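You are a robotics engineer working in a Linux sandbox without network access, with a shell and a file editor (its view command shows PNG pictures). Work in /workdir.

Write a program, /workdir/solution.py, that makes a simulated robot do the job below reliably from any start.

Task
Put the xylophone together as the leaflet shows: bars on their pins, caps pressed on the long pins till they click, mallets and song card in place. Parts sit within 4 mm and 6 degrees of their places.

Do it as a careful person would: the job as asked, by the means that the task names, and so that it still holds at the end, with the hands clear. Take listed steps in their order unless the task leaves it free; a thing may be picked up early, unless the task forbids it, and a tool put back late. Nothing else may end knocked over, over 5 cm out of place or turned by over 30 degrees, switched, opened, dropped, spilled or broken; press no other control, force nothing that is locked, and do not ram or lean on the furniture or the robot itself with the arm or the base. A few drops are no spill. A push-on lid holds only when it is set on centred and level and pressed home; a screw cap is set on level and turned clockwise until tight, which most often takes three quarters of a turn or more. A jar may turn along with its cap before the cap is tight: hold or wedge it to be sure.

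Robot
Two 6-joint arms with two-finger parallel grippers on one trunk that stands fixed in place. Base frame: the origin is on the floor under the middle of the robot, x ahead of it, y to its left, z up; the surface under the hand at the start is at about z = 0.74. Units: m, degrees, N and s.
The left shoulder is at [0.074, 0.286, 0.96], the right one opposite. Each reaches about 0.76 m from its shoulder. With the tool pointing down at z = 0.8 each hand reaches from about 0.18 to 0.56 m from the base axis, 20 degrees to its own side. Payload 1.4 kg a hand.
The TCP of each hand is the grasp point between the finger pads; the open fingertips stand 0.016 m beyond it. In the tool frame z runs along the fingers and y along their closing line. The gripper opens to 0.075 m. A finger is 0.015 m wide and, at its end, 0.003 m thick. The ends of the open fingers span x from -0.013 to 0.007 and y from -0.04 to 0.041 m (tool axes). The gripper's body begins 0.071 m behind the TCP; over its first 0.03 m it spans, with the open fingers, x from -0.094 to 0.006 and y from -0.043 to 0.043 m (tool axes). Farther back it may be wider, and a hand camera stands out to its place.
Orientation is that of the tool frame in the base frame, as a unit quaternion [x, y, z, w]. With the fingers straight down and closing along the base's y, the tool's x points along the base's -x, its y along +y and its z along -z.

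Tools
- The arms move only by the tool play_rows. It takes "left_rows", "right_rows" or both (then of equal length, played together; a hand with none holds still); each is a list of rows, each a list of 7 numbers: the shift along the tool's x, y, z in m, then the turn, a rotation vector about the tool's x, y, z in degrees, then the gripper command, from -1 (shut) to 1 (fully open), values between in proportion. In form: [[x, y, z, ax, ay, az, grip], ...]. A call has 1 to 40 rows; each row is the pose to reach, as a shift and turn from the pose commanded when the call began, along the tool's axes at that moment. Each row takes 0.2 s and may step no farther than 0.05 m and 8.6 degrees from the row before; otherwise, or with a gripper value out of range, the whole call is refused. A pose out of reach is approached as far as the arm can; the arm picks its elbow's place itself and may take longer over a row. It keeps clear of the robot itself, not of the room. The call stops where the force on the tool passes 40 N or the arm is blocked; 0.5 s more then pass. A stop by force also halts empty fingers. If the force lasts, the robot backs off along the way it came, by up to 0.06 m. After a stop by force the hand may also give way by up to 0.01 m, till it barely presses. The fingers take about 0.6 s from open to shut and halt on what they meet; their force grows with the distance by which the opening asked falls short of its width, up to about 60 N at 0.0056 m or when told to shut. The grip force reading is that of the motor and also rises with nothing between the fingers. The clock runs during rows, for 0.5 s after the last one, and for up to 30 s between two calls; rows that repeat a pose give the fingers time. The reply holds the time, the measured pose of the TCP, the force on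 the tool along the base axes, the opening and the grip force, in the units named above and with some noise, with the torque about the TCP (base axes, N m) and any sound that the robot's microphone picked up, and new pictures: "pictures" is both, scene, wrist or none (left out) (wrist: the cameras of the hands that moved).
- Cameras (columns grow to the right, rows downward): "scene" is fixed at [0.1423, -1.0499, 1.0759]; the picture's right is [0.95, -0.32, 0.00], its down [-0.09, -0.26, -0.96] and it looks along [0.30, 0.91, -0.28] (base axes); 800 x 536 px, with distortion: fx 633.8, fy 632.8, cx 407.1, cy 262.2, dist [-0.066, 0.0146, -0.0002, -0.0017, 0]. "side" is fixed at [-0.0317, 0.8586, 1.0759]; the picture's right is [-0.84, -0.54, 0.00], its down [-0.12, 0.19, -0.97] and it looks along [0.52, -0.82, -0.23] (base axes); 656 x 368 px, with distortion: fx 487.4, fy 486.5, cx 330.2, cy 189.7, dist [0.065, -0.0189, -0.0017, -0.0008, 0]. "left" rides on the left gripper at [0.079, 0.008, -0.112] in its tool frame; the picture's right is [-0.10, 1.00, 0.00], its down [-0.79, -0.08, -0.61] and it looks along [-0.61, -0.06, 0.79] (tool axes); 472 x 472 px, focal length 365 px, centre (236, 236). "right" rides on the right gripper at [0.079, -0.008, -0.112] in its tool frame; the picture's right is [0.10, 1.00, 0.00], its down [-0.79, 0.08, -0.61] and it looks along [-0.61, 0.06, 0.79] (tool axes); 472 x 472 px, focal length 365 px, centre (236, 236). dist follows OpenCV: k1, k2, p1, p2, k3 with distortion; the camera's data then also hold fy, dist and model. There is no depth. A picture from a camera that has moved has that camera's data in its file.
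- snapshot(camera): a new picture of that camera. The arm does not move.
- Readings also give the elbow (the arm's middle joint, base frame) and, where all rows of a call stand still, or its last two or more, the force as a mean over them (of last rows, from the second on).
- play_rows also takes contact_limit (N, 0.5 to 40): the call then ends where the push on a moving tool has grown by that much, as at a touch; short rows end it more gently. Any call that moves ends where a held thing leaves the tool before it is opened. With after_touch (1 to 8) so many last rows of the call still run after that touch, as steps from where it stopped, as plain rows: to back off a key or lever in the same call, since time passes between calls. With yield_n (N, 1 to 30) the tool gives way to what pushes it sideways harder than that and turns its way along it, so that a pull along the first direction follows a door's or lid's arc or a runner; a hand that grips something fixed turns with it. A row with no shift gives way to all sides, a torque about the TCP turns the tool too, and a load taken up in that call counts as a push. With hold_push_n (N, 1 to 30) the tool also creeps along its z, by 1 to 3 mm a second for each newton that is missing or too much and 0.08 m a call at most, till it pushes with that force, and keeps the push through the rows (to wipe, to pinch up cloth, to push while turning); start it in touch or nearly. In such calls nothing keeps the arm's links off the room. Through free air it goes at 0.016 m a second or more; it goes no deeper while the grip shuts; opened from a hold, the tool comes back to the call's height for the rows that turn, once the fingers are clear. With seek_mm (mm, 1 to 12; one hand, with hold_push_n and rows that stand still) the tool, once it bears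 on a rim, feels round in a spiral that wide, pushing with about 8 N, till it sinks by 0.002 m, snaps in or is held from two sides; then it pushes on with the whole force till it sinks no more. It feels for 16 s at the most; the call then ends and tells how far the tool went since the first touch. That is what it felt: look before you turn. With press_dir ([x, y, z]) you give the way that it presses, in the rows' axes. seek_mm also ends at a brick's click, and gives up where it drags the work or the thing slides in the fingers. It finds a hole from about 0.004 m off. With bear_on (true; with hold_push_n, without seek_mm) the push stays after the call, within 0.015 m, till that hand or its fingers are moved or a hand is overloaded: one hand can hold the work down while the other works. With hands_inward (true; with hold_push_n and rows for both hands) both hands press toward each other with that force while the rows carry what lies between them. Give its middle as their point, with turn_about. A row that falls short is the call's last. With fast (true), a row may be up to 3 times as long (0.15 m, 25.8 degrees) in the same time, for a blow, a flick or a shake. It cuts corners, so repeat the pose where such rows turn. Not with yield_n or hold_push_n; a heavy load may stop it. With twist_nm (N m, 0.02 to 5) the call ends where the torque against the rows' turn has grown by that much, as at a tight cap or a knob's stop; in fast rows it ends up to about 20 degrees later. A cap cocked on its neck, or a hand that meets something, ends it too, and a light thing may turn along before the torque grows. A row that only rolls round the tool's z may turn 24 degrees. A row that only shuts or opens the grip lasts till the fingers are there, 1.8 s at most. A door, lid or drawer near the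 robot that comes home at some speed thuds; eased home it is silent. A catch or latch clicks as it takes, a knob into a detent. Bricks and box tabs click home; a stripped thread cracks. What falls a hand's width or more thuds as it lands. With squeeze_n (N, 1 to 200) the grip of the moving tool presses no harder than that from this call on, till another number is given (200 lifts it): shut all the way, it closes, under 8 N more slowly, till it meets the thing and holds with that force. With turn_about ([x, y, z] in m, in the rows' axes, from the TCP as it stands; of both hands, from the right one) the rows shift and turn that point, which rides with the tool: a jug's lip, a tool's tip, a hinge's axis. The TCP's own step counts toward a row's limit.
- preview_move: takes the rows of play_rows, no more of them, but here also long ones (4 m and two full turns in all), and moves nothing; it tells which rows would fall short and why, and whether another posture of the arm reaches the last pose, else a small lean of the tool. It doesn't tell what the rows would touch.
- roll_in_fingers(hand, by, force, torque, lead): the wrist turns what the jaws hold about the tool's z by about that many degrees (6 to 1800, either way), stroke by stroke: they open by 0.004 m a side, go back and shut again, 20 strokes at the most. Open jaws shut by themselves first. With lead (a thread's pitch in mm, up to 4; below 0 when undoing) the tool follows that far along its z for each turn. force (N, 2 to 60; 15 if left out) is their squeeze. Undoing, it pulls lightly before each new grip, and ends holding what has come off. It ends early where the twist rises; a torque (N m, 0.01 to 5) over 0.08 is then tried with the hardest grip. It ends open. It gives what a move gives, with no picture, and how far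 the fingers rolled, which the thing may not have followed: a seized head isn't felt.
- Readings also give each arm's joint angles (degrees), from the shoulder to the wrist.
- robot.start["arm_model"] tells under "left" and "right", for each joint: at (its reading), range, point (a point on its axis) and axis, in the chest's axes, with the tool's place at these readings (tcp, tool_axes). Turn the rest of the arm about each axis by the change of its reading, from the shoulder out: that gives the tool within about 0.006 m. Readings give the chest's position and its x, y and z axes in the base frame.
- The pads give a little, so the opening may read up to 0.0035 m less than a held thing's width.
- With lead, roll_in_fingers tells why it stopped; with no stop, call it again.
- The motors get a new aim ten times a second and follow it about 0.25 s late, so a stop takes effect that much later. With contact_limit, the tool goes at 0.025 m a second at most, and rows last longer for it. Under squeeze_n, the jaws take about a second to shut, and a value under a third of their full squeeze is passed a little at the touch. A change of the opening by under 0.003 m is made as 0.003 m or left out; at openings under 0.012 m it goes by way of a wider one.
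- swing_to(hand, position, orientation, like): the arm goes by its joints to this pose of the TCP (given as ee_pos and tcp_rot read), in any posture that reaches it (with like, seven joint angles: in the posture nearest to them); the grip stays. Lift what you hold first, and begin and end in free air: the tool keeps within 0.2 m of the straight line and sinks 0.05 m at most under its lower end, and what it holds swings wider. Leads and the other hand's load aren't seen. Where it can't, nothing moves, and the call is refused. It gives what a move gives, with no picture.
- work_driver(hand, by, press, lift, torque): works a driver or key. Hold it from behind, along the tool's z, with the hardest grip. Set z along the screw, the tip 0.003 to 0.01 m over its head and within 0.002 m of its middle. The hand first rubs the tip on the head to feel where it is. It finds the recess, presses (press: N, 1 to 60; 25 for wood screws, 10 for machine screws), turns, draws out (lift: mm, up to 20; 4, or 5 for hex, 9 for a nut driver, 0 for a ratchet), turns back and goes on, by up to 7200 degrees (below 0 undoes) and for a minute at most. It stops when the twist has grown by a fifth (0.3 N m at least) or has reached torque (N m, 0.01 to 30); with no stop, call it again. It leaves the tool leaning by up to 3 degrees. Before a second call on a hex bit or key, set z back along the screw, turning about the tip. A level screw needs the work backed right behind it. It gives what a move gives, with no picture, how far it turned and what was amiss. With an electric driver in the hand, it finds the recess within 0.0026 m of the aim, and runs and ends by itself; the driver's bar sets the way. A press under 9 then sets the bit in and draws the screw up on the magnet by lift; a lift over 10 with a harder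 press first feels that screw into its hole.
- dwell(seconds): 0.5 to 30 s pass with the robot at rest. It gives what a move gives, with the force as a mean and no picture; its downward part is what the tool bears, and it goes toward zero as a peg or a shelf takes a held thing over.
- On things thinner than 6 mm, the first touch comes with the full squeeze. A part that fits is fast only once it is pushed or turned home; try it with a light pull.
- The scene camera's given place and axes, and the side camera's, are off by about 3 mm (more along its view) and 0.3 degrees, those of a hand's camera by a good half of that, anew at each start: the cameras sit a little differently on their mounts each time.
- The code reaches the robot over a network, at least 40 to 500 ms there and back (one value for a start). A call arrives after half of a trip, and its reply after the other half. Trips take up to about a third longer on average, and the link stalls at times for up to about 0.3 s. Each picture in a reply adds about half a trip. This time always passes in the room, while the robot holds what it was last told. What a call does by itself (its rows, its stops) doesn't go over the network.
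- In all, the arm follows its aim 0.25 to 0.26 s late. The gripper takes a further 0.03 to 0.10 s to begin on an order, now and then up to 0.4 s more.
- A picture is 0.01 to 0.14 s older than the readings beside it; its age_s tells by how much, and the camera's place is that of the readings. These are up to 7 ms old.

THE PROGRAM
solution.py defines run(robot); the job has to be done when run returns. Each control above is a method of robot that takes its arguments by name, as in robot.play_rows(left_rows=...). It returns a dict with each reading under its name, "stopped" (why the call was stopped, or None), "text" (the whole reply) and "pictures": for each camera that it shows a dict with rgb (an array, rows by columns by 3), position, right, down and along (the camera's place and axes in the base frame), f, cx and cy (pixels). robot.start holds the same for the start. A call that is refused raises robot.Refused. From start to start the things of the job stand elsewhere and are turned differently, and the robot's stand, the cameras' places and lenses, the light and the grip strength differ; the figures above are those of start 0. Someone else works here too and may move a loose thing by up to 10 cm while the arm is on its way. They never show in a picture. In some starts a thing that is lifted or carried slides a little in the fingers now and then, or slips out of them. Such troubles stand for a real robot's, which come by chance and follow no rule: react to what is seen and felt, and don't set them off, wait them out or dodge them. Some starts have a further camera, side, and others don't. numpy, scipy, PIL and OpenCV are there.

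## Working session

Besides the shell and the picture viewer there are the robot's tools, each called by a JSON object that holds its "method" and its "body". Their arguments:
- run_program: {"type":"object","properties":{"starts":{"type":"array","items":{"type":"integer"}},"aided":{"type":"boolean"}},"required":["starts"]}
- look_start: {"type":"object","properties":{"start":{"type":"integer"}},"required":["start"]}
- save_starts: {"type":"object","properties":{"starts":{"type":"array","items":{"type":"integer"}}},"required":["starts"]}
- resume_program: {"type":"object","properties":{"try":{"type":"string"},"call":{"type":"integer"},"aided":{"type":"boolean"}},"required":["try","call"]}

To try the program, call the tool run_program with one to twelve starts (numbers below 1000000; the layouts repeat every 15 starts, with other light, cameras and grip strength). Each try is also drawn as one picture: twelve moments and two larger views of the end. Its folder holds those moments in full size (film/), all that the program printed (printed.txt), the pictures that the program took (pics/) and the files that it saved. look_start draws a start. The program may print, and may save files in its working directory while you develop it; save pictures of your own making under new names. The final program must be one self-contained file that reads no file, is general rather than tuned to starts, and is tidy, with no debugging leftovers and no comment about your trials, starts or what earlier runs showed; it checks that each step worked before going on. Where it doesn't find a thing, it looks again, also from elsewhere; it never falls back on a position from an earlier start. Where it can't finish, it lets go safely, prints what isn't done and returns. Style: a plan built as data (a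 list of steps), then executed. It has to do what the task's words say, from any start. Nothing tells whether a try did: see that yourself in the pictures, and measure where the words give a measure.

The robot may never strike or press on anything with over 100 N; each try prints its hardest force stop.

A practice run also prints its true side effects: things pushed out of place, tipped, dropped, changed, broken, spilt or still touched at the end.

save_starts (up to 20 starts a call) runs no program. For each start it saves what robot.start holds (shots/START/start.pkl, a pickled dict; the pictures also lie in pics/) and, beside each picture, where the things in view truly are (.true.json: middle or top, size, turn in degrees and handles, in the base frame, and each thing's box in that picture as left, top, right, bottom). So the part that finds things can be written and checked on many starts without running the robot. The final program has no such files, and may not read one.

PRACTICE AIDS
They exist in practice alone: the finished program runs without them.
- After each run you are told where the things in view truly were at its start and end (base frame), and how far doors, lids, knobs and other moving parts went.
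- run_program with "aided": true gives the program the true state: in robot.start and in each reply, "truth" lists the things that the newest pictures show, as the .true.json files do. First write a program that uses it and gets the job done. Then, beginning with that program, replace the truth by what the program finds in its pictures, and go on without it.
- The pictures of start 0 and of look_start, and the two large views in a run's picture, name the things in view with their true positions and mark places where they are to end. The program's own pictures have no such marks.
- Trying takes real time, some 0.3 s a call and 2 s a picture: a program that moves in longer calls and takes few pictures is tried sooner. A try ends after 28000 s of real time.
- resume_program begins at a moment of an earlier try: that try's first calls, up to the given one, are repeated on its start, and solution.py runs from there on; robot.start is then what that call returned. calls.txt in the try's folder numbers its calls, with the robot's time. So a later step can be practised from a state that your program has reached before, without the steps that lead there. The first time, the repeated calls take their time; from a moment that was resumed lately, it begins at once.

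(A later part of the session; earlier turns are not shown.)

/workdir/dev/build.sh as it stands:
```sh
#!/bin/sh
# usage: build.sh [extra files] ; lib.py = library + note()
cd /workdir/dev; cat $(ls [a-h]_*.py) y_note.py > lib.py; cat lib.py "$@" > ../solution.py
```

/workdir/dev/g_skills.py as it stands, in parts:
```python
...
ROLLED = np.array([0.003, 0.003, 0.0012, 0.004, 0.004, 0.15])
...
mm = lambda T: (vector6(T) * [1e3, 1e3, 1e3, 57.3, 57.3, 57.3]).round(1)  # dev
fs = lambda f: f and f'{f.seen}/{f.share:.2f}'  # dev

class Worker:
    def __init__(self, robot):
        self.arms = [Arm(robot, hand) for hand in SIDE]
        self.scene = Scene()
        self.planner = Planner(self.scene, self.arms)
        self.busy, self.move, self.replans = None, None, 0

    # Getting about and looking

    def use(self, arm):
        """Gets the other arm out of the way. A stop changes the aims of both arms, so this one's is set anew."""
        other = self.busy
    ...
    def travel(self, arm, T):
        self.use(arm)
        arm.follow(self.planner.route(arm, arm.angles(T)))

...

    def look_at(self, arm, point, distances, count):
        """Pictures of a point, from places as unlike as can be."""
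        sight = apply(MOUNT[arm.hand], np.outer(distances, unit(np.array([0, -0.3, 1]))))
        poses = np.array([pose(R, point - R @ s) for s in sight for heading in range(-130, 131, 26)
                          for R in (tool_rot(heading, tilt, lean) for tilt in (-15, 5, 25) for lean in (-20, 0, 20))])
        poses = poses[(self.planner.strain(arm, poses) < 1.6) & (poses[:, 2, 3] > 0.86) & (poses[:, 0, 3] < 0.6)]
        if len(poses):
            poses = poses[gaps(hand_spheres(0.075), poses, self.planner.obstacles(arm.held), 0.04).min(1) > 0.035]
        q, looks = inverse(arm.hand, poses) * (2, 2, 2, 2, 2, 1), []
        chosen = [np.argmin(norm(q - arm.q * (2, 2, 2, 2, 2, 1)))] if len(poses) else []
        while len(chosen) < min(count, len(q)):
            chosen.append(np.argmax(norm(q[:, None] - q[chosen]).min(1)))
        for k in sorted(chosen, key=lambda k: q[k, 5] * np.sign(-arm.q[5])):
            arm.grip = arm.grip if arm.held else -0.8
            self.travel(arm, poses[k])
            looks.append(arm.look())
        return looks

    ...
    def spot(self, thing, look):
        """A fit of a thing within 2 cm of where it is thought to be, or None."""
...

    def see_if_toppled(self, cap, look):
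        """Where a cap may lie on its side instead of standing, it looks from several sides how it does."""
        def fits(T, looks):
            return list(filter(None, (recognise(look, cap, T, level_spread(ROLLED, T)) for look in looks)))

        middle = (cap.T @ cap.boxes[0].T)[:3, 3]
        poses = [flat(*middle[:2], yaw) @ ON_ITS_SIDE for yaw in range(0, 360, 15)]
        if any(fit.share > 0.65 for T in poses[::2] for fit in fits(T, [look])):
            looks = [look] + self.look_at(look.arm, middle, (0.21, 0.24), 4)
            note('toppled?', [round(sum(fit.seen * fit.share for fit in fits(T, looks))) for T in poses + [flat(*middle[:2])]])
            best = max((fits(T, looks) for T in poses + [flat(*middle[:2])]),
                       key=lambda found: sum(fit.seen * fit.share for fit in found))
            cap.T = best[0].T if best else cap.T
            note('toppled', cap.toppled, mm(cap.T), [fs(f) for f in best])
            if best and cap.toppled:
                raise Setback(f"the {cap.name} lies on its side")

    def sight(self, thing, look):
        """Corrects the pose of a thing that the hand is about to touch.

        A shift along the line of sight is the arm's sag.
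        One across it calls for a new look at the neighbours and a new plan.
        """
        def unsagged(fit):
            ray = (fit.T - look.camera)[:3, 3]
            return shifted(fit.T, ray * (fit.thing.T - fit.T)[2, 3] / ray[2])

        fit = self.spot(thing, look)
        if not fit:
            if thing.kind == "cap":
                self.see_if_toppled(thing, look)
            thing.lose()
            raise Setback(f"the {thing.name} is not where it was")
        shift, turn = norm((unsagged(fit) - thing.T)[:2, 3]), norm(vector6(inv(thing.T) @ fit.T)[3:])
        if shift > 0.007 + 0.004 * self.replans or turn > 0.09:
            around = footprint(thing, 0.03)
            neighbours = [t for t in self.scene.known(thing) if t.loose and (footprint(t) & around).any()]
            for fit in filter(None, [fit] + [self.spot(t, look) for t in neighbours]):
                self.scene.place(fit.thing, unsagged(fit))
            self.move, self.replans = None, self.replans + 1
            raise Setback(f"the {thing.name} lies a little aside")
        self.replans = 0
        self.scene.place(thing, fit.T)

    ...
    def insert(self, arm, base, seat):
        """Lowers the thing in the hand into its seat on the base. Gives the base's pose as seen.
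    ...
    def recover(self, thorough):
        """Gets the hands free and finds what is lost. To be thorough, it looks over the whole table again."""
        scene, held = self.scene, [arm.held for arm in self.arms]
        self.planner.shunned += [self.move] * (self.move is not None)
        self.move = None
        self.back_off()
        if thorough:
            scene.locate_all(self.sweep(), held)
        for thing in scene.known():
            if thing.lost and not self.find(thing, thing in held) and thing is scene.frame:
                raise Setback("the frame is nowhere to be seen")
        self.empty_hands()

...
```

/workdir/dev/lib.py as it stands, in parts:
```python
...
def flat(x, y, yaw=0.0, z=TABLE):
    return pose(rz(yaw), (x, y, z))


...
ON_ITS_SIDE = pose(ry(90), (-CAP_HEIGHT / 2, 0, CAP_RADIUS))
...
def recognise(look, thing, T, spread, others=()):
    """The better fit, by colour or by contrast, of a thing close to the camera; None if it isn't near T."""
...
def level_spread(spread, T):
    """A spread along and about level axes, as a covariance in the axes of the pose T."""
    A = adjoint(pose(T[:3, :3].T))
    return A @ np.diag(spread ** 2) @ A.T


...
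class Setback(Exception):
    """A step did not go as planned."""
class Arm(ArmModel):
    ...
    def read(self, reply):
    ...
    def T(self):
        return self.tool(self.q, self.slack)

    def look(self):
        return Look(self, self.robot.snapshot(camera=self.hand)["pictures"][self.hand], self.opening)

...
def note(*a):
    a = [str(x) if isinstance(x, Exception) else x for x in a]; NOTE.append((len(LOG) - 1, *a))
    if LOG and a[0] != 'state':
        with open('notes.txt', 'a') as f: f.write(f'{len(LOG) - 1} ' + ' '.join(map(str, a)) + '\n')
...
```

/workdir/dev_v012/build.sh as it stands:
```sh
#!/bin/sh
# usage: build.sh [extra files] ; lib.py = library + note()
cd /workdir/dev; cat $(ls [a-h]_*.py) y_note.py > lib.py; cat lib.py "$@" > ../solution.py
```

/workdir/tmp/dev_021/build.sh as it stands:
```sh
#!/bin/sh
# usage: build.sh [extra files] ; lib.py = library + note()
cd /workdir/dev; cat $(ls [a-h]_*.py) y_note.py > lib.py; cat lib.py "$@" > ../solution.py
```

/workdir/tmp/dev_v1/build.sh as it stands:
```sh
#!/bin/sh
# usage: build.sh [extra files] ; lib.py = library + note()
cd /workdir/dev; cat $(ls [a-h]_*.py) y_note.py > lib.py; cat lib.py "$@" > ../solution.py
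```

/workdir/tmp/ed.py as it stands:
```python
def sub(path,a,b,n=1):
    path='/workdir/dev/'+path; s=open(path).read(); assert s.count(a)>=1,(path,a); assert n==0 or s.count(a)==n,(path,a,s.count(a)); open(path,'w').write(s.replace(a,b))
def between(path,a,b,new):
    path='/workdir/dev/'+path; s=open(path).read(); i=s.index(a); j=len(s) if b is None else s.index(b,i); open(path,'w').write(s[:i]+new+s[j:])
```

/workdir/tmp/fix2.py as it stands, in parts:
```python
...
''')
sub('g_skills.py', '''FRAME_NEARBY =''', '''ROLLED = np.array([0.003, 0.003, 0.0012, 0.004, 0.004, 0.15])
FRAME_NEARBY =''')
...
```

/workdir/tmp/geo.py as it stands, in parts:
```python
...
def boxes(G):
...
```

{"method": "resume_program", "body": {"try": "021_start99", "call": 526}}

```text
start 99: the program ran to its end; ended at 2705 s after 1071 calls; force stops 0; side effects: none; picture: runs/025_start99/film.png
truly, at the start (base frame, m): xylophone frame middle [0.542, 0.135, 0.769], turned -92.0 degrees; xylophone bar middle [0.313, 0.476, 0.745], turned 142.0 degrees; xylophone bar middle [0.71, -0.153, 0.745], turned -51.0 degrees; xylophone bar middle [0.543, 0.347, 0.745], turned -94.0 degrees; xylophone bar middle [0.319, 0.014, 0.745], turned 172.0 degrees; xylophone bar middle [0.737, 0.584, 0.745], turned -166.0 degrees; xylophone bar middle [0.537, -0.189, 0.745], turned 71.0 degrees; xylophone bar middle [0.514, 0.508, 0.745], turned 22.0 degrees; xylophone bar middle [0.568, -0.094, 0.745], turned -79.0 degrees; xylophone mallet middle [0.737, -0.133, 0.757], turned 22.0 degrees; xylophone mallet middle [0.504, -0.18, 0.757], turned -170.0 degrees; song card middle [0.538, 0.638, 0.781], turned -19.0 degrees; pin cap middle [0.378, 0.37, 0.747], turned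 -82.0 degrees; pin cap middle [0.509, 0.413, 0.747], turned -40.0 degrees; pin cap middle [0.67, 0.462, 0.747], turned 173.0 degrees; pin cap middle [0.299, 0.26, 0.747], turned 114.0 degrees
truly, at the end (base frame, m): xylophone frame middle [0.45, 0.126, 0.769], turned -90.0 degrees; xylophone bar middle [0.465, 0.268, 0.781], turned 90.0 degrees; xylophone bar middle [0.466, 0.226, 0.781], turned 89.0 degrees; xylophone bar middle [0.464, 0.187, 0.781], turned -90.0 degrees; xylophone bar middle [0.464, 0.147, 0.781], turned 90.0 degrees; xylophone bar middle [0.464, 0.107, 0.781], turned 90.0 degrees; xylophone bar middle [0.464, 0.066, 0.781], turned 90.0 degrees; xylophone bar middle [0.465, 0.027, 0.781], turned 90.0 degrees; xylophone bar middle [0.463, -0.014, 0.781], turned -90.0 degrees; xylophone mallet middle [0.284, 0.12, 0.748], turned 90.0 degrees; xylophone mallet middle [0.361, -0.273, 0.749], turned 90.0 degrees; song card middle [0.538, 0.638, 0.781], turned -19.0 degrees; pin cap middle [0.508, 0.266, 0.796], turned -79.0 degrees; pin cap middle [0.464, -0.228, 0.748], turned -50.0 degrees; pin cap middle [0.503, 0.186, 0.796], turned 155.0 degrees; pin cap middle [0.488, 0.23, 0.794], turned 81.0 degrees
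```

```bash
cd /workdir/runs/025_start99; cat printed.txt | head; grep -v -E " (line|base|held|TRY|press|lowered|poise) " notes.txt | cut -c1-230 | head -150
```

```text
0 GRASP cap 1 left [0.4383 0.3995 0.74  ] tilt 10 cost 0.2 to [0.5138 0.263  0.789 ]
4 sight cap 1 62/0.74 [ 1.1  1.   0.7  0.  -0.  -0. ]
12 shut 0.0136 [ 1.6  0.9 -0.3 -0.1  0.5 -0.2]
16 DROP cap 1 [340.  500.  775.8  67.2 -16.4  26.3]
20 LET GO cap 1 [0.3424 0.5021 0.7958] 0.0
33 found cap 1 [317.1 472.4 740.2   0.   -0.   -0. ] [112]
33 GRASP cap 5 left [0.5158 0.4102 0.7399] tilt 10 cost 0.2 to [0.5138 0.263  0.789 ]
36 sight cap 5 62/0.73 [-0.9  0.3  0.6  0.  -0.   0. ]
41 shut 0.014 [ 0.5  2.  -0.2  0.1  0.3 -0.2]
45 DROP cap 5 [415.  550.  765.7  66.9   8.6  27.7]
49 LET GO cap 5 [0.4164 0.551  0.781 ] 0.0
62 found cap 5 [417.4 563.6 740.2   0.   -0.   -0. ] [106]
62 GRASP cap 1 left [0.3171 0.4724 0.7402] tilt 10 cost 0.3 to [0.5138 0.263  0.789 ]
64 sight cap 1 43/0.51 [-0.3 -0.2 -0.   0.  -0.   0. ]
69 shut 0.0138 [-0.7  0.8 -0.3  0.1  0.1 -0.2]
82 MISS cap 1 9
115 MISS cap 1 9
202 PUT cap 1 [-1.6  0.8 -0.2 -0.1  0.4  0. ]
205 GRASP cap 6 left [0.4185 0.5645 0.74  ] tilt 20 cost 0.3 to [0.5131 0.2629 0.7885]
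207 sight cap 6 48/0.58 [-0.8  0.6  0.4 -0.  -0.  -0. ]
212 shut 0.0168 [ 0.5 -0.4 -0.6 -0.2  0.5  0.2]
217 DROP cap 6 [ 465.  -100.   768.4   45.1  -43.1  -62.1]
221 LET GO cap 6 [ 0.4641 -0.1025  0.7899] 0.0
237 found cap 6 [492.5 -87.9 740.    0.   -0.    0. ] [92]
237 GRASP cap 5 left [0.3831 0.3684 0.7398] tilt 20 cost 0.4 to [0.5131 0.2629 0.7885]
241 sight cap 5 66/0.80 [-0.1 -0.3  0.4  0.  -0.   0. ]
246 shut 0.0138 [-0.6 -0.1 -0.3 -0.2  0.4 -0.1]
265 GRASP cap 1 left [0.2883 0.4494 0.74  ] tilt 10 cost 0.2 to [0.5104 0.2227 0.789 ]
267 sight cap 1 43/0.51 [ 2.6  0.3  1.1 -0.  -0.   0. ]
272 shut 0.0136 [-0.5 -1.  -0.3  0.1  0.2  0.4]
286 MISS cap 1 9
305 MISS cap 1 9
334 PUT cap 1 [-0.8 -1.1  0.   0.1  0.4 -0. ]
337 GRASP cap 1 left [0.514  0.3492 0.74  ] tilt 10 cost 0.3 to [0.5104 0.2227 0.789 ]
339 sight cap 1 None None
339 toppled? [0, 0, 0, 0, 51, 44, 49, 0, 0, 0, 0, 0, 0, 0, 0, 0, 25, 19, 0, 0, 0, 0, 0, 23, 0]
339 toppled True [514.8 343.1 747.7 -57.1  76.3  57.1] ['58/0.88']
340 GRASP cap 2 left [0.3034 0.2587 0.7397] tilt 20 cost 0.5 to [0.5104 0.2227 0.789 ]
342 sight cap 2 69/0.84 [-0.3 -0.1  0.6 -0.   0.   0. ]
347 shut 0.0136 [-0.4  1.3 -0.8 -0.1  0.2  0.1]
352 DROP cap 2 [265.  300.  761.5 -29.3  60.7  92.3]
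356 LET GO cap 2 [0.2661 0.2996 0.7802] 0.0
430 found cap 2 [280.4 327.2 740.9  -0.    0.   -0. ] [129]
430 GRASP cap 6 left [0.5157 0.3494 0.74  ] tilt 20 cost 0.5 to [0.5109 0.2228 0.7885]
432 sight cap 6 45/0.54 [ 0.6  1.6  0.4 -0.  -0.   0. ]
437 shut 0.0138 [-0.3 -0.2  0.  -0.   0.5  0.1]
455 MISS cap 6 9
475 MISS cap 6 9
505 PUT cap 6 [-4.  -0.2 -0.7  0.2  1.  -0.2]
508 GRASP cap 6 left [0.5112 0.3488 0.74  ] tilt 20 cost 0.5 to [0.5109 0.2228 0.7885]
510 sight cap 6 None None
510 toppled? [20, 0, 28, 20, 19, 0, 56, 54, 49, 24, 23, 0, 0, 0, 0, 0, 0, 0, 24, 21, 20, 0, 0, 0, 0]
510 toppled True [513.7 343.5 748.2 -79.2  62.3  79.2] ['66/0.85']
511 GRASP cap 2 left [0.2804 0.3272 0.7409] tilt 10 cost 0.8 to [0.5109 0.2228 0.7885]
513 sight cap 2 64/0.76 [ 0.7 -0.1  1.7  0.  -0.   0. ]
518 shut 0.014 [ 1.1  0.2 -0.5  0.1  0.2  0.1]
533 MISS cap 2 9
546 MISS cap 2 9
573 MISS cap 2 9
584 MISS cap 2 9
613 MISS cap 2 9
631 MISS cap 2 9
660 MISS cap 2 9
666 MISS cap 2 9
668 GRASP cap 2 left [0.5107 0.2229 0.8049] tilt 10 cost 0.2 to [0.5085 0.1828 0.7886]
670 sight cap 2 None None
671 LET GO cap 2 [0.5106 0.227  0.8532] 0.0
755 NOT FOUND cap 2 False []
755 GRASP cap 3 left [ 0.4923 -0.088   0.74  ] tilt 30 cost 1.1 to [0.5085 0.1828 0.7886]
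759 sight cap 3 43/0.52 [ 2.3  1.3  1.2 -0.  -0.   0. ]
764 shut 0.0168 [ 0.3  0.3  1.1 -0.1 -0.2 -0.1]
768 DROP cap 3 [ 465.  -225.   766.4  -64.    -8.2   41. ]
772 LET GO cap 3 [ 0.4656 -0.2245  0.7867] 0.0
788 found cap 3 [ 464.8 -232.1  740.1   -0.     0.    -0. ] [61]
788 GRASP cap 1 left [0.6778 0.4593 0.74  ] tilt 45 cost 2.2 to [0.515 0.45  0.74 ]
792 sight cap 1 61/0.76 [-0.7  0.9  1.5  0.   0.   0. ]
797 shut 0.0136 [-0.8  1.5  0.8 -0.  -0.1 -0. ]
803 PUT cap 1 [-2.9 -1.5 -1.5 -0.1  0.9 -0. ]
806 GRASP cap 1 left [0.5126 0.4478 0.74  ] tilt 10 cost 0.3 to [0.5085 0.1828 0.7886]
808 sight cap 1 63/0.75 [ 1.3  1.1  0.8  0.  -0.   0. ]
813 shut 0.014 [ 1.2  1.4  1.4 -0.1  0.3 -0.3]
842 GRASP cap 3 right [ 0.4648 -0.2321  0.7401] tilt 10 cost 0.0 to [ 0.315 -0.1    0.74 ]
846 sight cap 3 None None
853 found cap 3 [ 464.9 -231.7  739.9    0.    -0.    -0. ] [44]
853 GRASP cap 3 right [ 0.4649 -0.2317  0.7399] tilt 10 cost 0.0 to [ 0.315 -0.1    0.74 ]
855 sight cap 3 None None
862 found cap 3 [ 464.9 -231.9  739.8    0.    -0.    -0. ] [46]
862 GRASP cap 3 right [ 0.4649 -0.2319  0.7398] tilt 10 cost 0.0 to [ 0.315 -0.1    0.74 ]
864 sight cap 3 None None
990 NOT FOUND cap 8 False []
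990 GRASP cap 2 left [0.5127 0.3484 0.74  ] tilt 10 cost 0.3 to [0.5063 0.1429 0.7885]
993 sight cap 2 None None
993 toppled? [0, 18, 0, 17, 0, 0, 53, 46, 54, 0, 0, 0, 31, 24, 0, 0, 0, 21, 29, 33, 23, 0, 0, 0, 0]
993 toppled True [515.  343.2 748.  -80.7  61.1  80.8] ['65/0.83']
994 GRASP cap 2 left [0.515  0.3432 0.748 ] tilt 17 cost 0.1 to [0.515  0.35   0.7428]
1001 shut 0.0136 [ 1.6 -1.4 -1.   0.  -0.3 -0. ]
1008 PUT cap 2 [-2.8  0.5 -3.8 -0.1  1.1 -0.1]
1017 found cap 2 [513.8 354.  740.    0.    0.    0. ] [83]
1017 GRASP cap 2 left [0.5138 0.354  0.74  ] tilt 10 cost 0.4 to [0.5063 0.1429 0.7885]
1019 sight cap 2 63/0.73 [ 0.2  1.8  0.6  0.  -0.  -0. ]
1024 shut 0.014 [-0.2 -1.1 -1.4 -0.1  0.4  0.3]
1041 GRASP cap 4 right [ 0.4305 -0.441   0.7402] tilt 30 cost 2.8 to [0.5033 0.1026 0.789 ]
1045 sight cap 4 64/0.77 [-0.5 -0.6  2.2 -0.  -0.   0. ]
1051 shut 0.0136 [-1.5 -1.2 -1.1  0.1 -0.1 -0. ]
```

View /workdir/runs/025_start99/film.png

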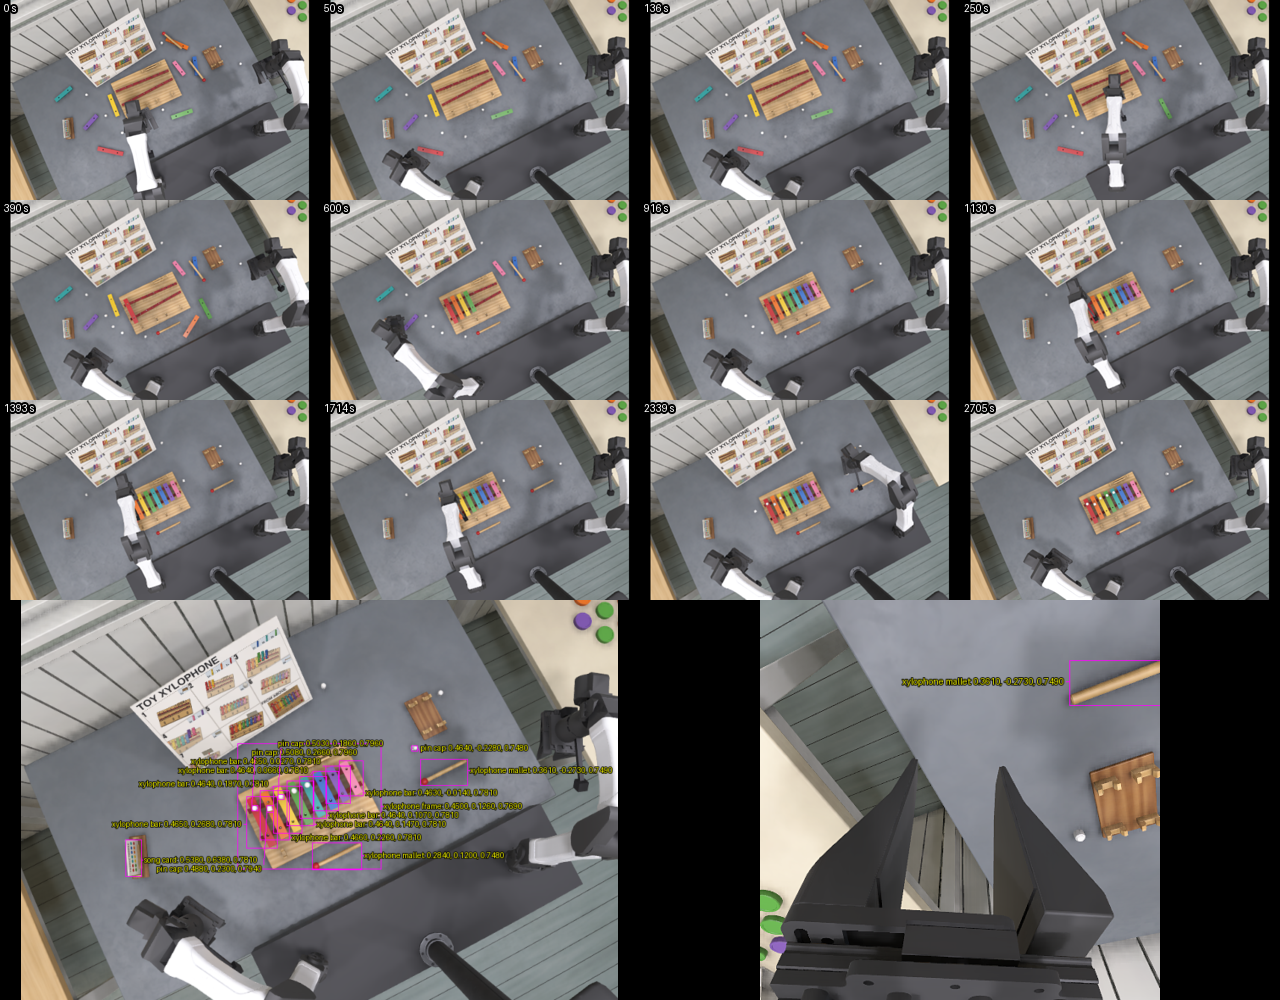

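```bash
cd /workdir/runs; cat 021_start*/notes.txt 018_start*/notes.txt | grep -E "sight cap" | awk '{print $5}' | awk -F/ '{if ($2=="") print "None"; else printf "%.2f\n", int($2*20)/20}' | sort | uniq -c; cd /workdir; sed -n 1,200p dev/c_vision.py | grep -n "def \|class " ; grep -n "def recognise" -A22 dev/c_vision.py; cat tmp/x4.py
```

```text
      2 0.55
      6 0.60
     20 0.65
     54 0.70
     76 0.75
     61 0.80
     22 0.85
     11 0.90
12:def ramp(x, low, high):
16:def hue_and_saturation(rgb):
21:def likeness(hue, saturation, material):
27:def finger_hulls(opening):
37:class Look:
40:    def __init__(self, arm, picture, opening):
55:    def rgb(self):
58:    def pixels(self, X):
61:    def on_plane(self, uv, z):
65:    def paint(self, mask, X):
69:    def covered(self, things):
79:    def clear(self, uv, mask, border=4):
84:    def table_pixels(self):
90:    def table_level(self):
94:    def sample(self, uv):
100:def find_edges(look, uv, normal, reach, material, mask):
130:def contrast(look, uv, normal):
136:def find_contrast(look, uv, normal, reach):
146:def hidden(points, eye, boxes):
155:class Fit:
161:    def __init__(self, look, thing, in_camera, information, seen, expected, surprise):
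167:def project_outline(look, outline, Z):
178:def visible(look, thing, outline, Z, others, mask):
191:def match_outline(look, thing, outline, Z, reach, others, mask):
251:def recognise(look, thing, T, spread, others=()):
252-    """The better fit, by colour or by contrast, of a thing close to the camera; None if it isn't near T."""
253-    fits = [fit_thing(look, thing, T, spread, (14, 7, 3, 2), others, False)]
254-    if thing.kind != "cap":
255-        fits.append(fit_thing(look, thing, T, spread, (14, 7, 4, 3), others))
256-    return max((fit for fit in fits if fit and fit.share > 0.5), default=None,
257-               key=lambda fit: fit.share - min(0.015 * fit.surprise, 0.15))
258-
259-
260-# ----------------------------------------------------------------------------- the table from above
261-
262-CELL, GRID_ORIGIN, GRID_SHAPE = 0.003, np.array([0.15, -0.75]), (550, 250)
263-CELLS = GRID_ORIGIN + CELL * np.stack(np.meshgrid(np.arange(GRID_SHAPE[1]), np.arange(GRID_SHAPE[0])), -1)
264-
265-
266-def from_above(look, height):
267-    """A picture laid onto a level plane: the cells that it covers, their colours, and how well it sees each."""
268-    first = np.maximum(((look.camera[1::-1, 3] - GRID_ORIGIN[::-1] - 0.6) / CELL).astype(int), 0)
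269-    region = np.s_[first[0]:first[0] + int(1.2 / CELL), first[1]:]
270-    C = inv(look.camera)
271-    X = CELLS[region].astype(np.float32) @ C[:3, :2].T.astype(np.float32) + np.float32(apply(C, UP * (TABLE + height)))
272-    uv, distance = look.pixels(X), norm(X)
273-    seen = look.clear(uv, look.gripper, 2) & (X[..., 2] > 0.03) & (distance < 0.65)
import sys; sys.path.insert(0,'/workdir/dev')
from u import *; import lib; from lib import *
L,N=load(sys.argv[1],False); idx=[i for i,l in enumerate(L) if l[0]=='snapshot']
fs_=sorted(glob.glob(f'/workdir/runs/{sys.argv[1]}/pics/*.png'),key=lambda f:int(os.path.basename(f).split('_')[0]))[-len(idx):]
S=dict(zip(idx,fs_))
sheet([label(cv2.imread(S[int(k)])[:330,40:432,::-1],k) for k in sys.argv[2:]],4)
```

```bash
cd /workdir; cat dev/u.py | head -80; cat tmp/x8.py; cat tmp/x7.py
```

```text
import sys; sys.path.insert(0,'/workdir/dev')
import pickle, json, glob, cv2, numpy as np
np.set_printoptions(precision=4,suppress=True,linewidth=170)
def start(s): return pickle.load(open(f'/workdir/shots/{s}/start.pkl','rb'))
def truth(s):
    T={}
    for f in glob.glob(f'/workdir/shots/{s}/pics/*.true.json'):
        for t in json.load(open(f))['things']: T[(t['name'],tuple(t['centre']))]=t
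    return list(T.values())
def zoom(im,k): return cv2.resize(im,None,fx=k,fy=k,interpolation=cv2.INTER_CUBIC if k>1 else cv2.INTER_AREA)
def sheet(ims,n,path='/workdir/tmp/a.png',rgb=True):
    H=max(i.shape[0] for i in ims);W=max(i.shape[1] for i in ims); m=(len(ims)+n-1)//n
    o=np.zeros((m*H,n*W,3),np.uint8)
    for j,i in enumerate(ims):
        if i.ndim==2: i=np.dstack([i]*3)
        o[j//n*H:j//n*H+i.shape[0], j%n*W:j%n*W+i.shape[1]]=i
    cv2.imwrite(path,o[...,::-1] if rgb else o)

import os
def load(run,rgb=True):
    d=f'/workdir/runs/{run}'; import gzip; L,N=pickle.load(gzip.open(d+'/log.pkl.gz') if os.path.exists(d+'/log.pkl.gz') else open(d+'/log.pkl','rb'))
    fs={c:sorted(glob.glob(f'{d}/pics/*_{c}.png'),key=lambda f:int(os.path.basename(f).split('_')[0])) for c in('left','right','scene','side')}
    for name,kw,r,t in L:
        for c,p in r['pictures'].items():
            p['file']=fs[c].pop(0) if fs[c] else None
            if rgb and p['file']: p['rgb']=cv2.imread(p['file'])[...,::-1].copy()
    return L,N
RUN=lambda s: f'{5 if s<12 else 6:03d}_start{s}'
def survey(s,run=None):
    import lib
    L,N=load(run or RUN(s)); arms={h:lib.ArmModel(h) for h in lib.SIDE}; looks=[]; prev={}
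    for n,k,r,t in L:
        for h,a in arms.items():
            q=np.delete(r[h+'_joint angles'],2)
            a.slack=np.clip(a.slack+(q-prev.get(h,q))/.5,-1,1); prev[h]=q
            if n!='start' and h in r['pictures']: looks.append(lib.Look(a,r['pictures'][h],r[h+'_opening']))
    return arms,looks
def topdraw(sc,looks,k=2,extra=()):
    import lib
    tot=np.zeros(lib.GRID_SHAPE+(3,)); W=np.full(lib.GRID_SHAPE,1e-3)
    for l in looks:
        r,rgb,w=lib.from_above(l,.008); w=w**3/1e3; tot[r]+=rgb*w[...,None]; W[r]+=w
    o=zoom(np.clip(tot/W[...,None],0,255).astype(np.uint8),k)
    for t in sc.known():
        for b in t.boxes[:1 if t.name=='leaflet' else 99]:
            p=((lib.apply(t.T,b.corners)[:,:2]-lib.GRID_ORIGIN)/lib.CELL+.5)*k-.5
            cv2.polylines(o,[cv2.convexHull(np.round(p*16).astype(np.int32))],True,(0,0,0) if t.kind!='cap' else (255,0,0),1,cv2.LINE_AA,4)
    return np.ascontiguousarray(o.transpose(1,0,2)[::-1,::-1])
def tru(s):
    import lib
    T={}; 
    for t in truth(s):
        c=t['centre']; n=t['name']
        if 'bar' in n: T[lib.COLOURS[round((.15-t['size'][1])/.007)]+' bar']=lib.flat(c[0],c[1],t['yaw']+90)
        elif 'frame' in n: T['frame']=lib.flat(c[0],c[1],t['yaw'])
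        else: T.setdefault(n,[]).append(t)
    return T
def show(fits,k=1,im=None):
    import lib
    look=fits[0].look; o=zoom(np.clip(look.rgb,0,255).astype(np.uint8),k) if im is None else im
    for f in fits:
        P,tg,n,e,miss,sw=f.debug; uv=look.pixels(lib.apply(f.in_camera,P))
        for p,t,m,ee in zip(uv,tg,miss,e):
            c=lambda p:tuple(np.round(((p+.5)*k-.5)*16).astype(int).tolist())
            cv2.circle(o,c(t),14,(0,255,0) if abs(m)<1.3 else (255,0,255),-1,cv2.LINE_AA,4)
            cv2.circle(o,c(p),8,(0,0,255),-1,cv2.LINE_AA,4)
    return o
class Dummy:
    def __init__(s,st=0): s.start=start(st)
def world(s):
    import lib
    E,P,G=pickle.load(open(f'/workdir/tmp/sc{s}.pkl','rb')); sc=lib.Scene(); rb=Dummy(s); arms=[lib.Arm(rb,h) for h in lib.SIDE]
    for a in arms: a.errors,a.balance=E[a.hand]
    for t in sc.things: t.T=P[t.name]; t.lost=t.T is None
    return sc,arms
def pics(run):
    L,N=load(run); return {i:(c,p) for i,(n,k,r,t) in enumerate(L) for c,p in r['pictures'].items() if n!='start'},L,N
def crop(im,c,h,k,label=None):
    im=cv2.copyMakeBorder(im,300,300,300,300,0); x,y=int(round(c[0]))+300,int(round(c[1]))+300
    o=zoom(im[y-h:y+h,x-h:x+h],k).copy()
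import sys; sys.path.insert(0,'/workdir/dev'); sys.path.insert(0,'/workdir/tmp')
from x7 import *
args=[a.split(':') for a in sys.argv[1:]]
o=np.full((200*len(args),1400,3),255,np.uint8)
for m,(run,h) in enumerate(args):
    R,L,N=series(run,h); y0=100+200*m; k=1400/len(L)
    for d in(-2,-1,0,1,2): cv2.line(o,(0,y0-d*30),(1400,y0-d*30),(220,220,220) if d else (0,0,0))
    for x in range(0,len(L),100): cv2.putText(o,str(x),(int(x*k),y0+95),0,.4,(0,0,0))
    for i,l in enumerate(L):
        if l[0]=='swing_to': cv2.line(o,(int(i*k),y0-90),(int(i*k),y0+90),(200,0,200) if l[1]['hand']==h else (200,200,0))
    for r in R[np.isfinite(R[:,1])]:
        for j,c in((1,(0,0,255)),(2,(0,160,0)),(3,(255,0,0))): cv2.circle(o,(int(r[0]*k),int(y0-np.clip(r[1+j],-3.2,3.2)*30)),4 if r[-1] else 1,c,-1)
    cv2.putText(o,run+h,(5,y0-80),0,.5,(0,0,0))
cv2.imwrite('tmp/a.png',o)
import sys; sys.path.insert(0,'/workdir/dev')
from u import *; import lib; from lib import *
def series(run,h):
    L,N=load(run,False); T=None; rows=[]; last=None
    for i,(n,k,r,t) in enumerate(L):
        if h+'_joint angles' not in r: continue
        q=np.delete(r[h+'_joint angles'],2)
        if n=='swing_to' and k['hand']==h: T=pose(Rot.from_quat(k['orientation']).as_matrix(),k['position'])
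        elif h+'_rows' in k and T is not None:
            x=np.float64(k[h+'_rows'][-1]); T=T@step6(np.r_[x[:3],np.radians(x[3:6])])
            if r['stopped'] or 'reach' in r['text']: T=None
            else: rows.append(np.r_[i,inverse(h,T)-q,np.array(r[h+'_ft_force'])[2],'squeeze_n' in k])
        last=q
    return np.array(rows),L,N
if __name__=='__main__':
  o=np.full((720,1400,3),255,np.uint8)
  for m,(run,h) in enumerate((('015_start80','left'),('018_start87','right'),('018_start92','left'))):
    R,L,N=series(run,h); y0=120+240*m
    for d in(-2,-1,0,1,2): cv2.line(o,(0,y0-d*35),(1400,y0-d*35),(220,220,220) if d else (0,0,0))
    for x in range(0,1400,100): cv2.putText(o,str(x),(x,y0+110),0,.4,(0,0,0))
    for r in R[np.isfinite(R[:,1])]:
        for j,c in((1,(0,0,255)),(2,(0,160,0)),(3,(255,0,0))): cv2.circle(o,(int(r[0]),int(y0-np.clip(r[1+j],-3.2,3.2)*35)),2,c,-1)
  cv2.imwrite('tmp/a.png',o)
```

```bash
cd /workdir; cat tmp/ed.py; cat > tmp/fix3.py <<'EOF'
import sys; sys.path.insert(0,'/workdir/tmp')
from ed import *
import os; os.chdir('/workdir/dev')
s=open('g_skills.py').read()
a=s.index('    def see_if_toppled'); b=s.index('    def sight(self')
s=s[:a]+'''    def see_if_toppled(self, cap, look):
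        """Looks from several sides whether a cap stands or lies, and goes back unless that changes the plan."""
        def fits(T):
            return list(filter(None, (recognise(look, cap, T, level_spread(ROLLED, T)) for look in looks)))

        arm, toppled, middle = look.arm, cap.toppled, (cap.T @ cap.boxes[0].T)[:3, 3]
        before, grip = arm.T, arm.grip
        looks = [look] + self.look_at(arm, middle, (0.21, 0.24), 4)
        poses = [flat(*middle[:2])] + [flat(*middle[:2], yaw) @ ON_ITS_SIDE for yaw in range(0, 360, 15)]
        note('toppled?', len(looks), [round(sum(fit.seen * fit.share for fit in fits(T))) for T in poses])
        best = max(map(fits, poses), key=lambda found: sum(fit.seen * fit.share for fit in found))
        cap.T = best[0].T if best else cap.T
        note('toppled', cap.toppled, mm(cap.T), [fs(f) for f in best])
        if cap.toppled != toppled:
            self.move = None
            raise Setback(f"the {cap.name} " + ("lies on its side" if cap.toppled else "stands upright"))
        arm.grip = grip
        self.travel(arm, before)

'''+s[b:]
old='''        fit = self.spot(thing, look)
        if not fit:
            if thing.kind == "cap":
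                self.see_if_toppled(thing, look)
'''
new='''        fit = self.spot(thing, look)
        if thing.kind == "cap" and not (fit and fit.share > 0.62):
            self.see_if_toppled(thing, look)
        if not fit:
'''
assert old in s; s=s.replace(old,new)
open('g_skills.py','w').write(s)
EOF
python3 tmp/fix3.py; python3 tmp/x4.py 025_start99 64 207 267 339 432 513 759 846
```

```text
def sub(path,a,b,n=1):
    path='/workdir/dev/'+path; s=open(path).read(); assert s.count(a)>=1,(path,a); assert n==0 or s.count(a)==n,(path,a,s.count(a)); open(path,'w').write(s.replace(a,b))
def between(path,a,b,new):
    path='/workdir/dev/'+path; s=open(path).read(); i=s.index(a); j=len(s) if b is None else s.index(b,i); open(path,'w').write(s[:i]+new+s[j:])
```

View /workdir/tmp/a.png

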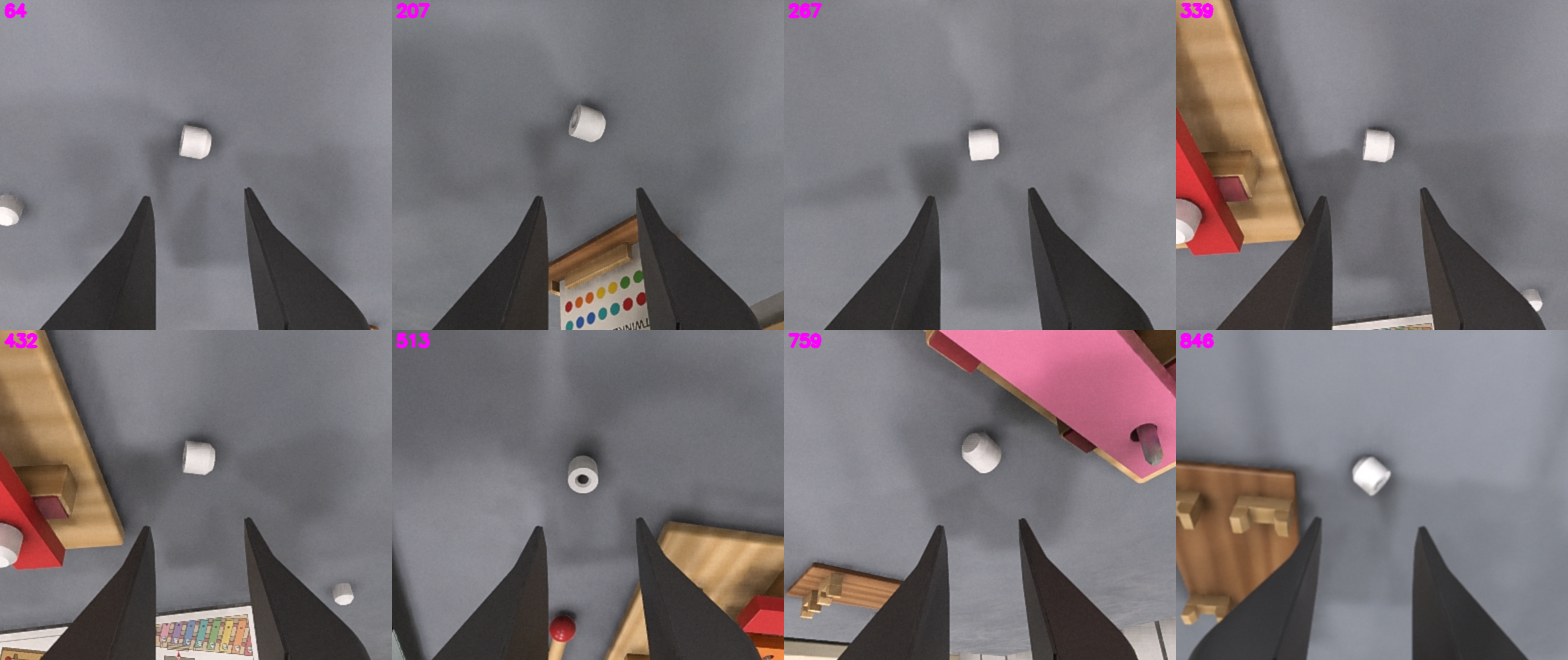

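```bash
cd /workdir; cat > tmp/fix4.py <<'EOF'
import sys; sys.path.insert(0,'/workdir/tmp')
from ed import *
g='g_skills.py'
sub(g,'def look_at(self, arm, point, distances, count):','def look_at(self, arm, point, distances, count, lowest=0.86):')
sub(g,'(poses[:, 2, 3] > 0.86)','(poses[:, 2, 3] > lowest)')
sub(g,'self.look_at(arm, middle, (0.21, 0.24), 4)','self.look_at(arm, middle, (0.2, 0.23), 3, 0.81)')
sub(g,'''class Worker:
    def __init__''','''class Worker:
    """busy is the arm at work and move what it is about. It is wary once something has gone wrong with a cap."""

    def __init__''')
sub(g,'self.busy, self.move, self.replans = None, None, 0','self.busy, self.move, self.replans, self.wary = None, None, 0, False')
sub(g,'if thing.kind == "cap" and not (fit and fit.share > 0.62):','if thing.kind == "cap" and (self.wary or not fit or fit.share < 0.6):')
sub(g,'''        self.planner.shunned += [self.move] * (self.move is not None)
''','''        if self.move:
            self.planner.shunned.append(self.move)
            self.wary |= self.move.thing.kind == "cap"
''')
EOF
python3 tmp/fix4.py; cd dev; sed -i 's/526., 1, 10, 15, 6, 5/526'"'"', 1, 10, 18, 12, 5/' exp13.py; tail -1 exp13.py; ./build.sh; python3 ../tmp/fake.py 3 0.003 2>&1 | tail -3; ./build.sh exp13.py z_log.py
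```

```text
STATE, SEED, FIRST, LAST, TRIES, COUNT = '021_start99/state_526', 1, 10, 18, 12, 5
Setback in 'press a cap on the blue bar's long pin': the cap 1 lies a little aside.
Not done: press a cap on the blue bar's long pin; press a cap on the purple bar's long pin; press a cap on the pink bar's long pin; bring the cradles and the slot within reach; lay the first mallet in its cradles; lay the second mallet in its cradles; stand the song card in its slot; see that the first mallet still lies right; see that the second mallet still lies right.
3 657 20
```

```bash
cd /workdir; cat tmp/fake.py; cd dev; ./build.sh; python3 ../tmp/fake.py 3 0.003 2>&1 | tail -20 | cut -c1-200
```

```text
"""kinematic smoke test of the skills, with stubbed vision and random troubles"""
import sys,time,os; sys.path.insert(0,'/workdir/dev')
from u import *; import lib; from lib import *
os.chdir('/tmp')
s=int(sys.argv[1]); P=float(sys.argv[2]); rng=np.random.default_rng(s)
class Fake:
    class Refused(Exception): pass
    def __init__(f):
        f.start=start(0); f.q={h:np.delete(f.start[h+'_joint angles'],2) for h in SIDE}; f.aim=dict(f.q); f.op={h:.075 for h in SIDE}; f.heard=None; f.w=None; f.n=0; f.has={h:0 for h in SIDE}
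    def reply(f,stopped=None):
        r={'stopped':stopped,'text':'','heard':f.heard,'clock':f.n}; f.heard=None; f.n+=1; lib.LOG.append(0)
        for h in SIDE: r[h+'_joint angles']=np.insert(f.q[h],2,0); r[h+'_ee_pos']=forward(h,f.q[h])[:3,3]; r[h+'_opening']=f.op[h]
        return r
    def go(f,h,a):
        assert np.isfinite(a).all(); f.aim[h]=a; fr=FRICTION+0.1*SHOULDER*np.abs(gravity_torque(h,a)); f.q[h]=np.clip(f.q[h],a+DROOP-fr,a+DROOP+fr)
    def swing_to(f,hand,position,orientation,like): f.go(hand,np.delete(like,2)); return f.reply()
    def play_rows(f,left_rows=None,right_rows=None,**kw):
        h='left' if left_rows else 'right'; rows=np.array(left_rows or right_rows); T0=forward(h,f.aim[h])
        d=np.diff(np.r_[np.zeros((1,7)),rows],axis=0); assert norm(d[:,:3]).max()<.05 and len(rows)<=40 and np.abs(rows[:,6]).max()<=1
        for r in rows: f.go(h,inverse(h,T0@step6(np.r_[r[:3],np.radians(r[3:6])])))
        if 'squeeze_n' in kw: f.has[h]=WIDTH[f.w.move.thing.kind]*(rng.random()>P*3)
        if rows[-1,6]>-1: f.has[h]=0
        stop=None
        if f.has[h] and 'squeeze_n' not in kw and rng.random()<P: f.has[h]=0; stop='slipped'
        f.op[h]=max(f.has[h],.0375*(rows[-1,6]+1)); return f.reply(stop)
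F=Fake()
class L:
    def __init__(l,arm): l.camera=arm.camera(arm.q,arm.slack); l.arm=arm
Arm.look=lambda a:L(a)
af=Arm.aim_for
def aim_for(a,q,way=0.0,force=(0,0,0),torque=(0,0,0)):
    if force[2]<-15 and sys._getframe(1).f_code.co_name!='can_press' and rng.random()>.3: F.heard='snap'
    return af(a,q,way,force if sys._getframe(1).f_code.co_name=='can_press' else (0,0,0))
Arm.aim_for=aim_for
class Ft:
    def __init__(f,look,T,t,sh=.9): f.thing=t; f.T,f.share,f.seen,f.by_colour,f.fine,f.in_camera=T,sh,50,True,(1,1),inv(look.camera)@T
lib.recognise=lambda look,t,T,sp,o=():None if rng.random()<P*2 else Ft(look,T,t)
lib.fit_thing=lambda look,t,T,*a:None if rng.random()<P/3 else Ft(look,T,t)
lib.fuse=lambda start,spread,fits,T:T
sc0,arms0=world(s); TR={t.name:t.T for t in sc0.things}
def locate(sc,t,looks,tops=None):
    T=t.T
    if T is None or t.kind not in('frame','fixture') and (footprint(t)&footprint(sc.frame,.02)).any() or t.kind=='card': T=TR[t.name]
    if t.kind=='mallet': T=sc.rested(T)
    sc.place(t,T); t.lost=False; t.score=[]; return True
Scene.locate=Scene.locate_fallen=locate
def sketch(sc,arms,looks):
    for a,b in zip(arms,arms0): a.errors=b.errors
    for t in sc.things: t.T=TR[t.name]; t.lost=False
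Scene.sketch=sketch; Scene.calibrate_finely=lambda *a:None
W=Worker.__init__
def init(w,r): W(w,r); F.w=w
Worker.__init__=init
lib.save_state=lambda *a:None
t0=time.time(); open('notes.txt','w'); lib.run(F); print(s,F.n,round(time.time()-t0))
Setback in 'put the blue bar on its pins': the left arm was stopped: slipped.
Setback in 'press a cap on the blue bar's long pin': the left arm was stopped: slipped.
Setback in 'press a cap on the blue bar's long pin': the cap 1 lies a little aside.
Setback in 'press a cap on the blue bar's long pin': the cap 1 lies a little aside.
Setback in 'press a cap on the blue bar's long pin': the cap 1 lies a little aside.
Setback in 'press a cap on the blue bar's long pin': the cap 1 lies a little aside.
Setback in 'press a cap on the blue bar's long pin': the cap 1 lies a little aside.
Setback in 'press a cap on the blue bar's long pin': the cap 1 lies a little aside.
Setback in 'press a cap on the blue bar's long pin': the cap 1 lies a little aside.
Setback in 'press a cap on the blue bar's long pin': the cap 1 lies a little aside.
Setback in 'press a cap on the blue bar's long pin': the cap 1 lies a little aside.
Setback in 'press a cap on the blue bar's long pin': the cap 1 lies a little aside.
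Setback in 'press a cap on the blue bar's long pin': the cap 1 lies a little aside.
Not done: press a cap on the blue bar's long pin; press a cap on the purple bar's long pin; press a cap on the pink bar's long pin; bring the cradles and the slot within reach; lay the first mallet in
3 657 20
```

```bash
cd /workdir; cat > tmp/fix5.py <<'EOF'
import sys; sys.path.insert(0,'/workdir/tmp')
from ed import *
g='g_skills.py'
between(g,'    def see_if_toppled','    def sight(self','''    def see_if_toppled(self, cap, look):
        """Looks from several sides how a cap stands or lies, and goes back unless that calls for a new plan."""
        def fits(T):
            return list(filter(None, (recognise(look, cap, T, level_spread(ROLLED, T)) for look in looks)))

        arm, before, grip, middle = look.arm, look.arm.T, look.arm.grip, (cap.T @ cap.boxes[0].T)[:3, 3]
        looks = [look] + self.look_at(arm, middle, (0.2, 0.23), 3, 0.81)
        poses = [flat(*middle[:2])] + [flat(*middle[:2], yaw) @ ON_ITS_SIDE for yaw in range(0, 360, 15)]
        note('toppled?', len(looks), [round(sum(fit.seen * fit.share for fit in fits(T))) for T in poses])
        best = max(map(fits, poses), key=lambda found: sum(fit.seen * fit.share for fit in found))
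        note('best', best and mm(best[0].T), [fs(f) for f in best])
        if best and best[0].T[:3, 2] @ cap.T[:3, 2] < 0.9:
            cap.T, self.move = best[0].T, None
            raise Setback(f"the {cap.name} " + ("lies on its side" if cap.toppled else "stands upright"))
        arm.grip = grip
        self.travel(arm, before)

''')
EOF
python3 tmp/fix5.py; cd dev; ./build.sh; for s in 3 5; do python3 ../tmp/fake.py $s 0.003 2>&1 | tail -6 | cut -c1-200; done; ./build.sh exp13.py z_log.py
```

```text
Setback in 'put the blue bar on its pins': the left arm was stopped: slipped.
Setback in 'press a cap on the blue bar's long pin': the left arm was stopped: slipped.
The xylophone is put together.
3 674 20
Setback in 'put the blue bar on its pins': the right arm was stopped: slipped.
Setback in 'lay the first mallet in its cradles': the right arm was stopped: slipped.
The xylophone is put together.
5 585 30
```

{"method": "resume_program", "body": {"try": "021_start99", "call": 526}}

```text
start 99: the program ran to its end; ended at 5053 s after 2487 calls; force stops 0; side effects: none; picture: runs/026_start99/film.png
truly, at the start (base frame, m): xylophone frame middle [0.542, 0.135, 0.769], turned -92.0 degrees; xylophone bar middle [0.313, 0.476, 0.745], turned 142.0 degrees; xylophone bar middle [0.71, -0.153, 0.745], turned -51.0 degrees; xylophone bar middle [0.543, 0.347, 0.745], turned -94.0 degrees; xylophone bar middle [0.319, 0.014, 0.745], turned 172.0 degrees; xylophone bar middle [0.737, 0.584, 0.745], turned -166.0 degrees; xylophone bar middle [0.537, -0.189, 0.745], turned 71.0 degrees; xylophone bar middle [0.514, 0.508, 0.745], turned 22.0 degrees; xylophone bar middle [0.568, -0.094, 0.745], turned -79.0 degrees; xylophone mallet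 middle [0.737, -0.133, 0.757], turned 22.0 degrees; xylophone mallet middle [0.504, -0.18, 0.757], turned -170.0 degrees; song card middle [0.538, 0.638, 0.781], turned -19.0 degrees; pin cap middle [0.378, 0.37, 0.747], turned -82.0 degrees; pin cap middle [0.509, 0.413, 0.747], turned -40.0 degrees; pin cap middle [0.67, 0.462, 0.747], turned 173.0 degrees; pin cap middle [0.299, 0.26, 0.747], turned 114.0 degrees
truly, at the end (base frame, m): xylophone frame middle [0.45, 0.126, 0.769], turned -90.0 degrees; xylophone bar middle [0.465, 0.267, 0.781], turned 90.0 degrees; xylophone bar middle [0.467, 0.226, 0.781], turned 90.0 degrees; xylophone bar middle [0.464, 0.187, 0.781], turned -90.0 degrees; xylophone bar middle [0.464, 0.147, 0.781], turned 90.0 degrees; xylophone bar middle [0.464, 0.107, 0.781], turned 90.0 degrees; xylophone bar middle [0.464, 0.066, 0.781], turned 90.0 degrees; xylophone bar middle [0.465, 0.027, 0.781], turned 90.0 degrees; xylophone bar middle [0.464, -0.014, 0.781], turned -90.0 degrees; xylophone mallet middle [0.284, 0.12, 0.748], turned 90.0 degrees; xylophone mallet middle [0.361, -0.273, 0.749], turned 90.0 degrees; song card middle [0.538, 0.638, 0.781], turned -19.0 degrees; pin cap middle [0.495, 0.026, 0.796], turned -108.0 degrees; pin cap middle [0.463, 0.223, 0.794], turned 120.0 degrees; pin cap middle [0.504, 0.186, 0.796], turned 174.0 degrees; pin cap middle [0.508, 0.266, 0.796], turned 112.0 degrees
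```

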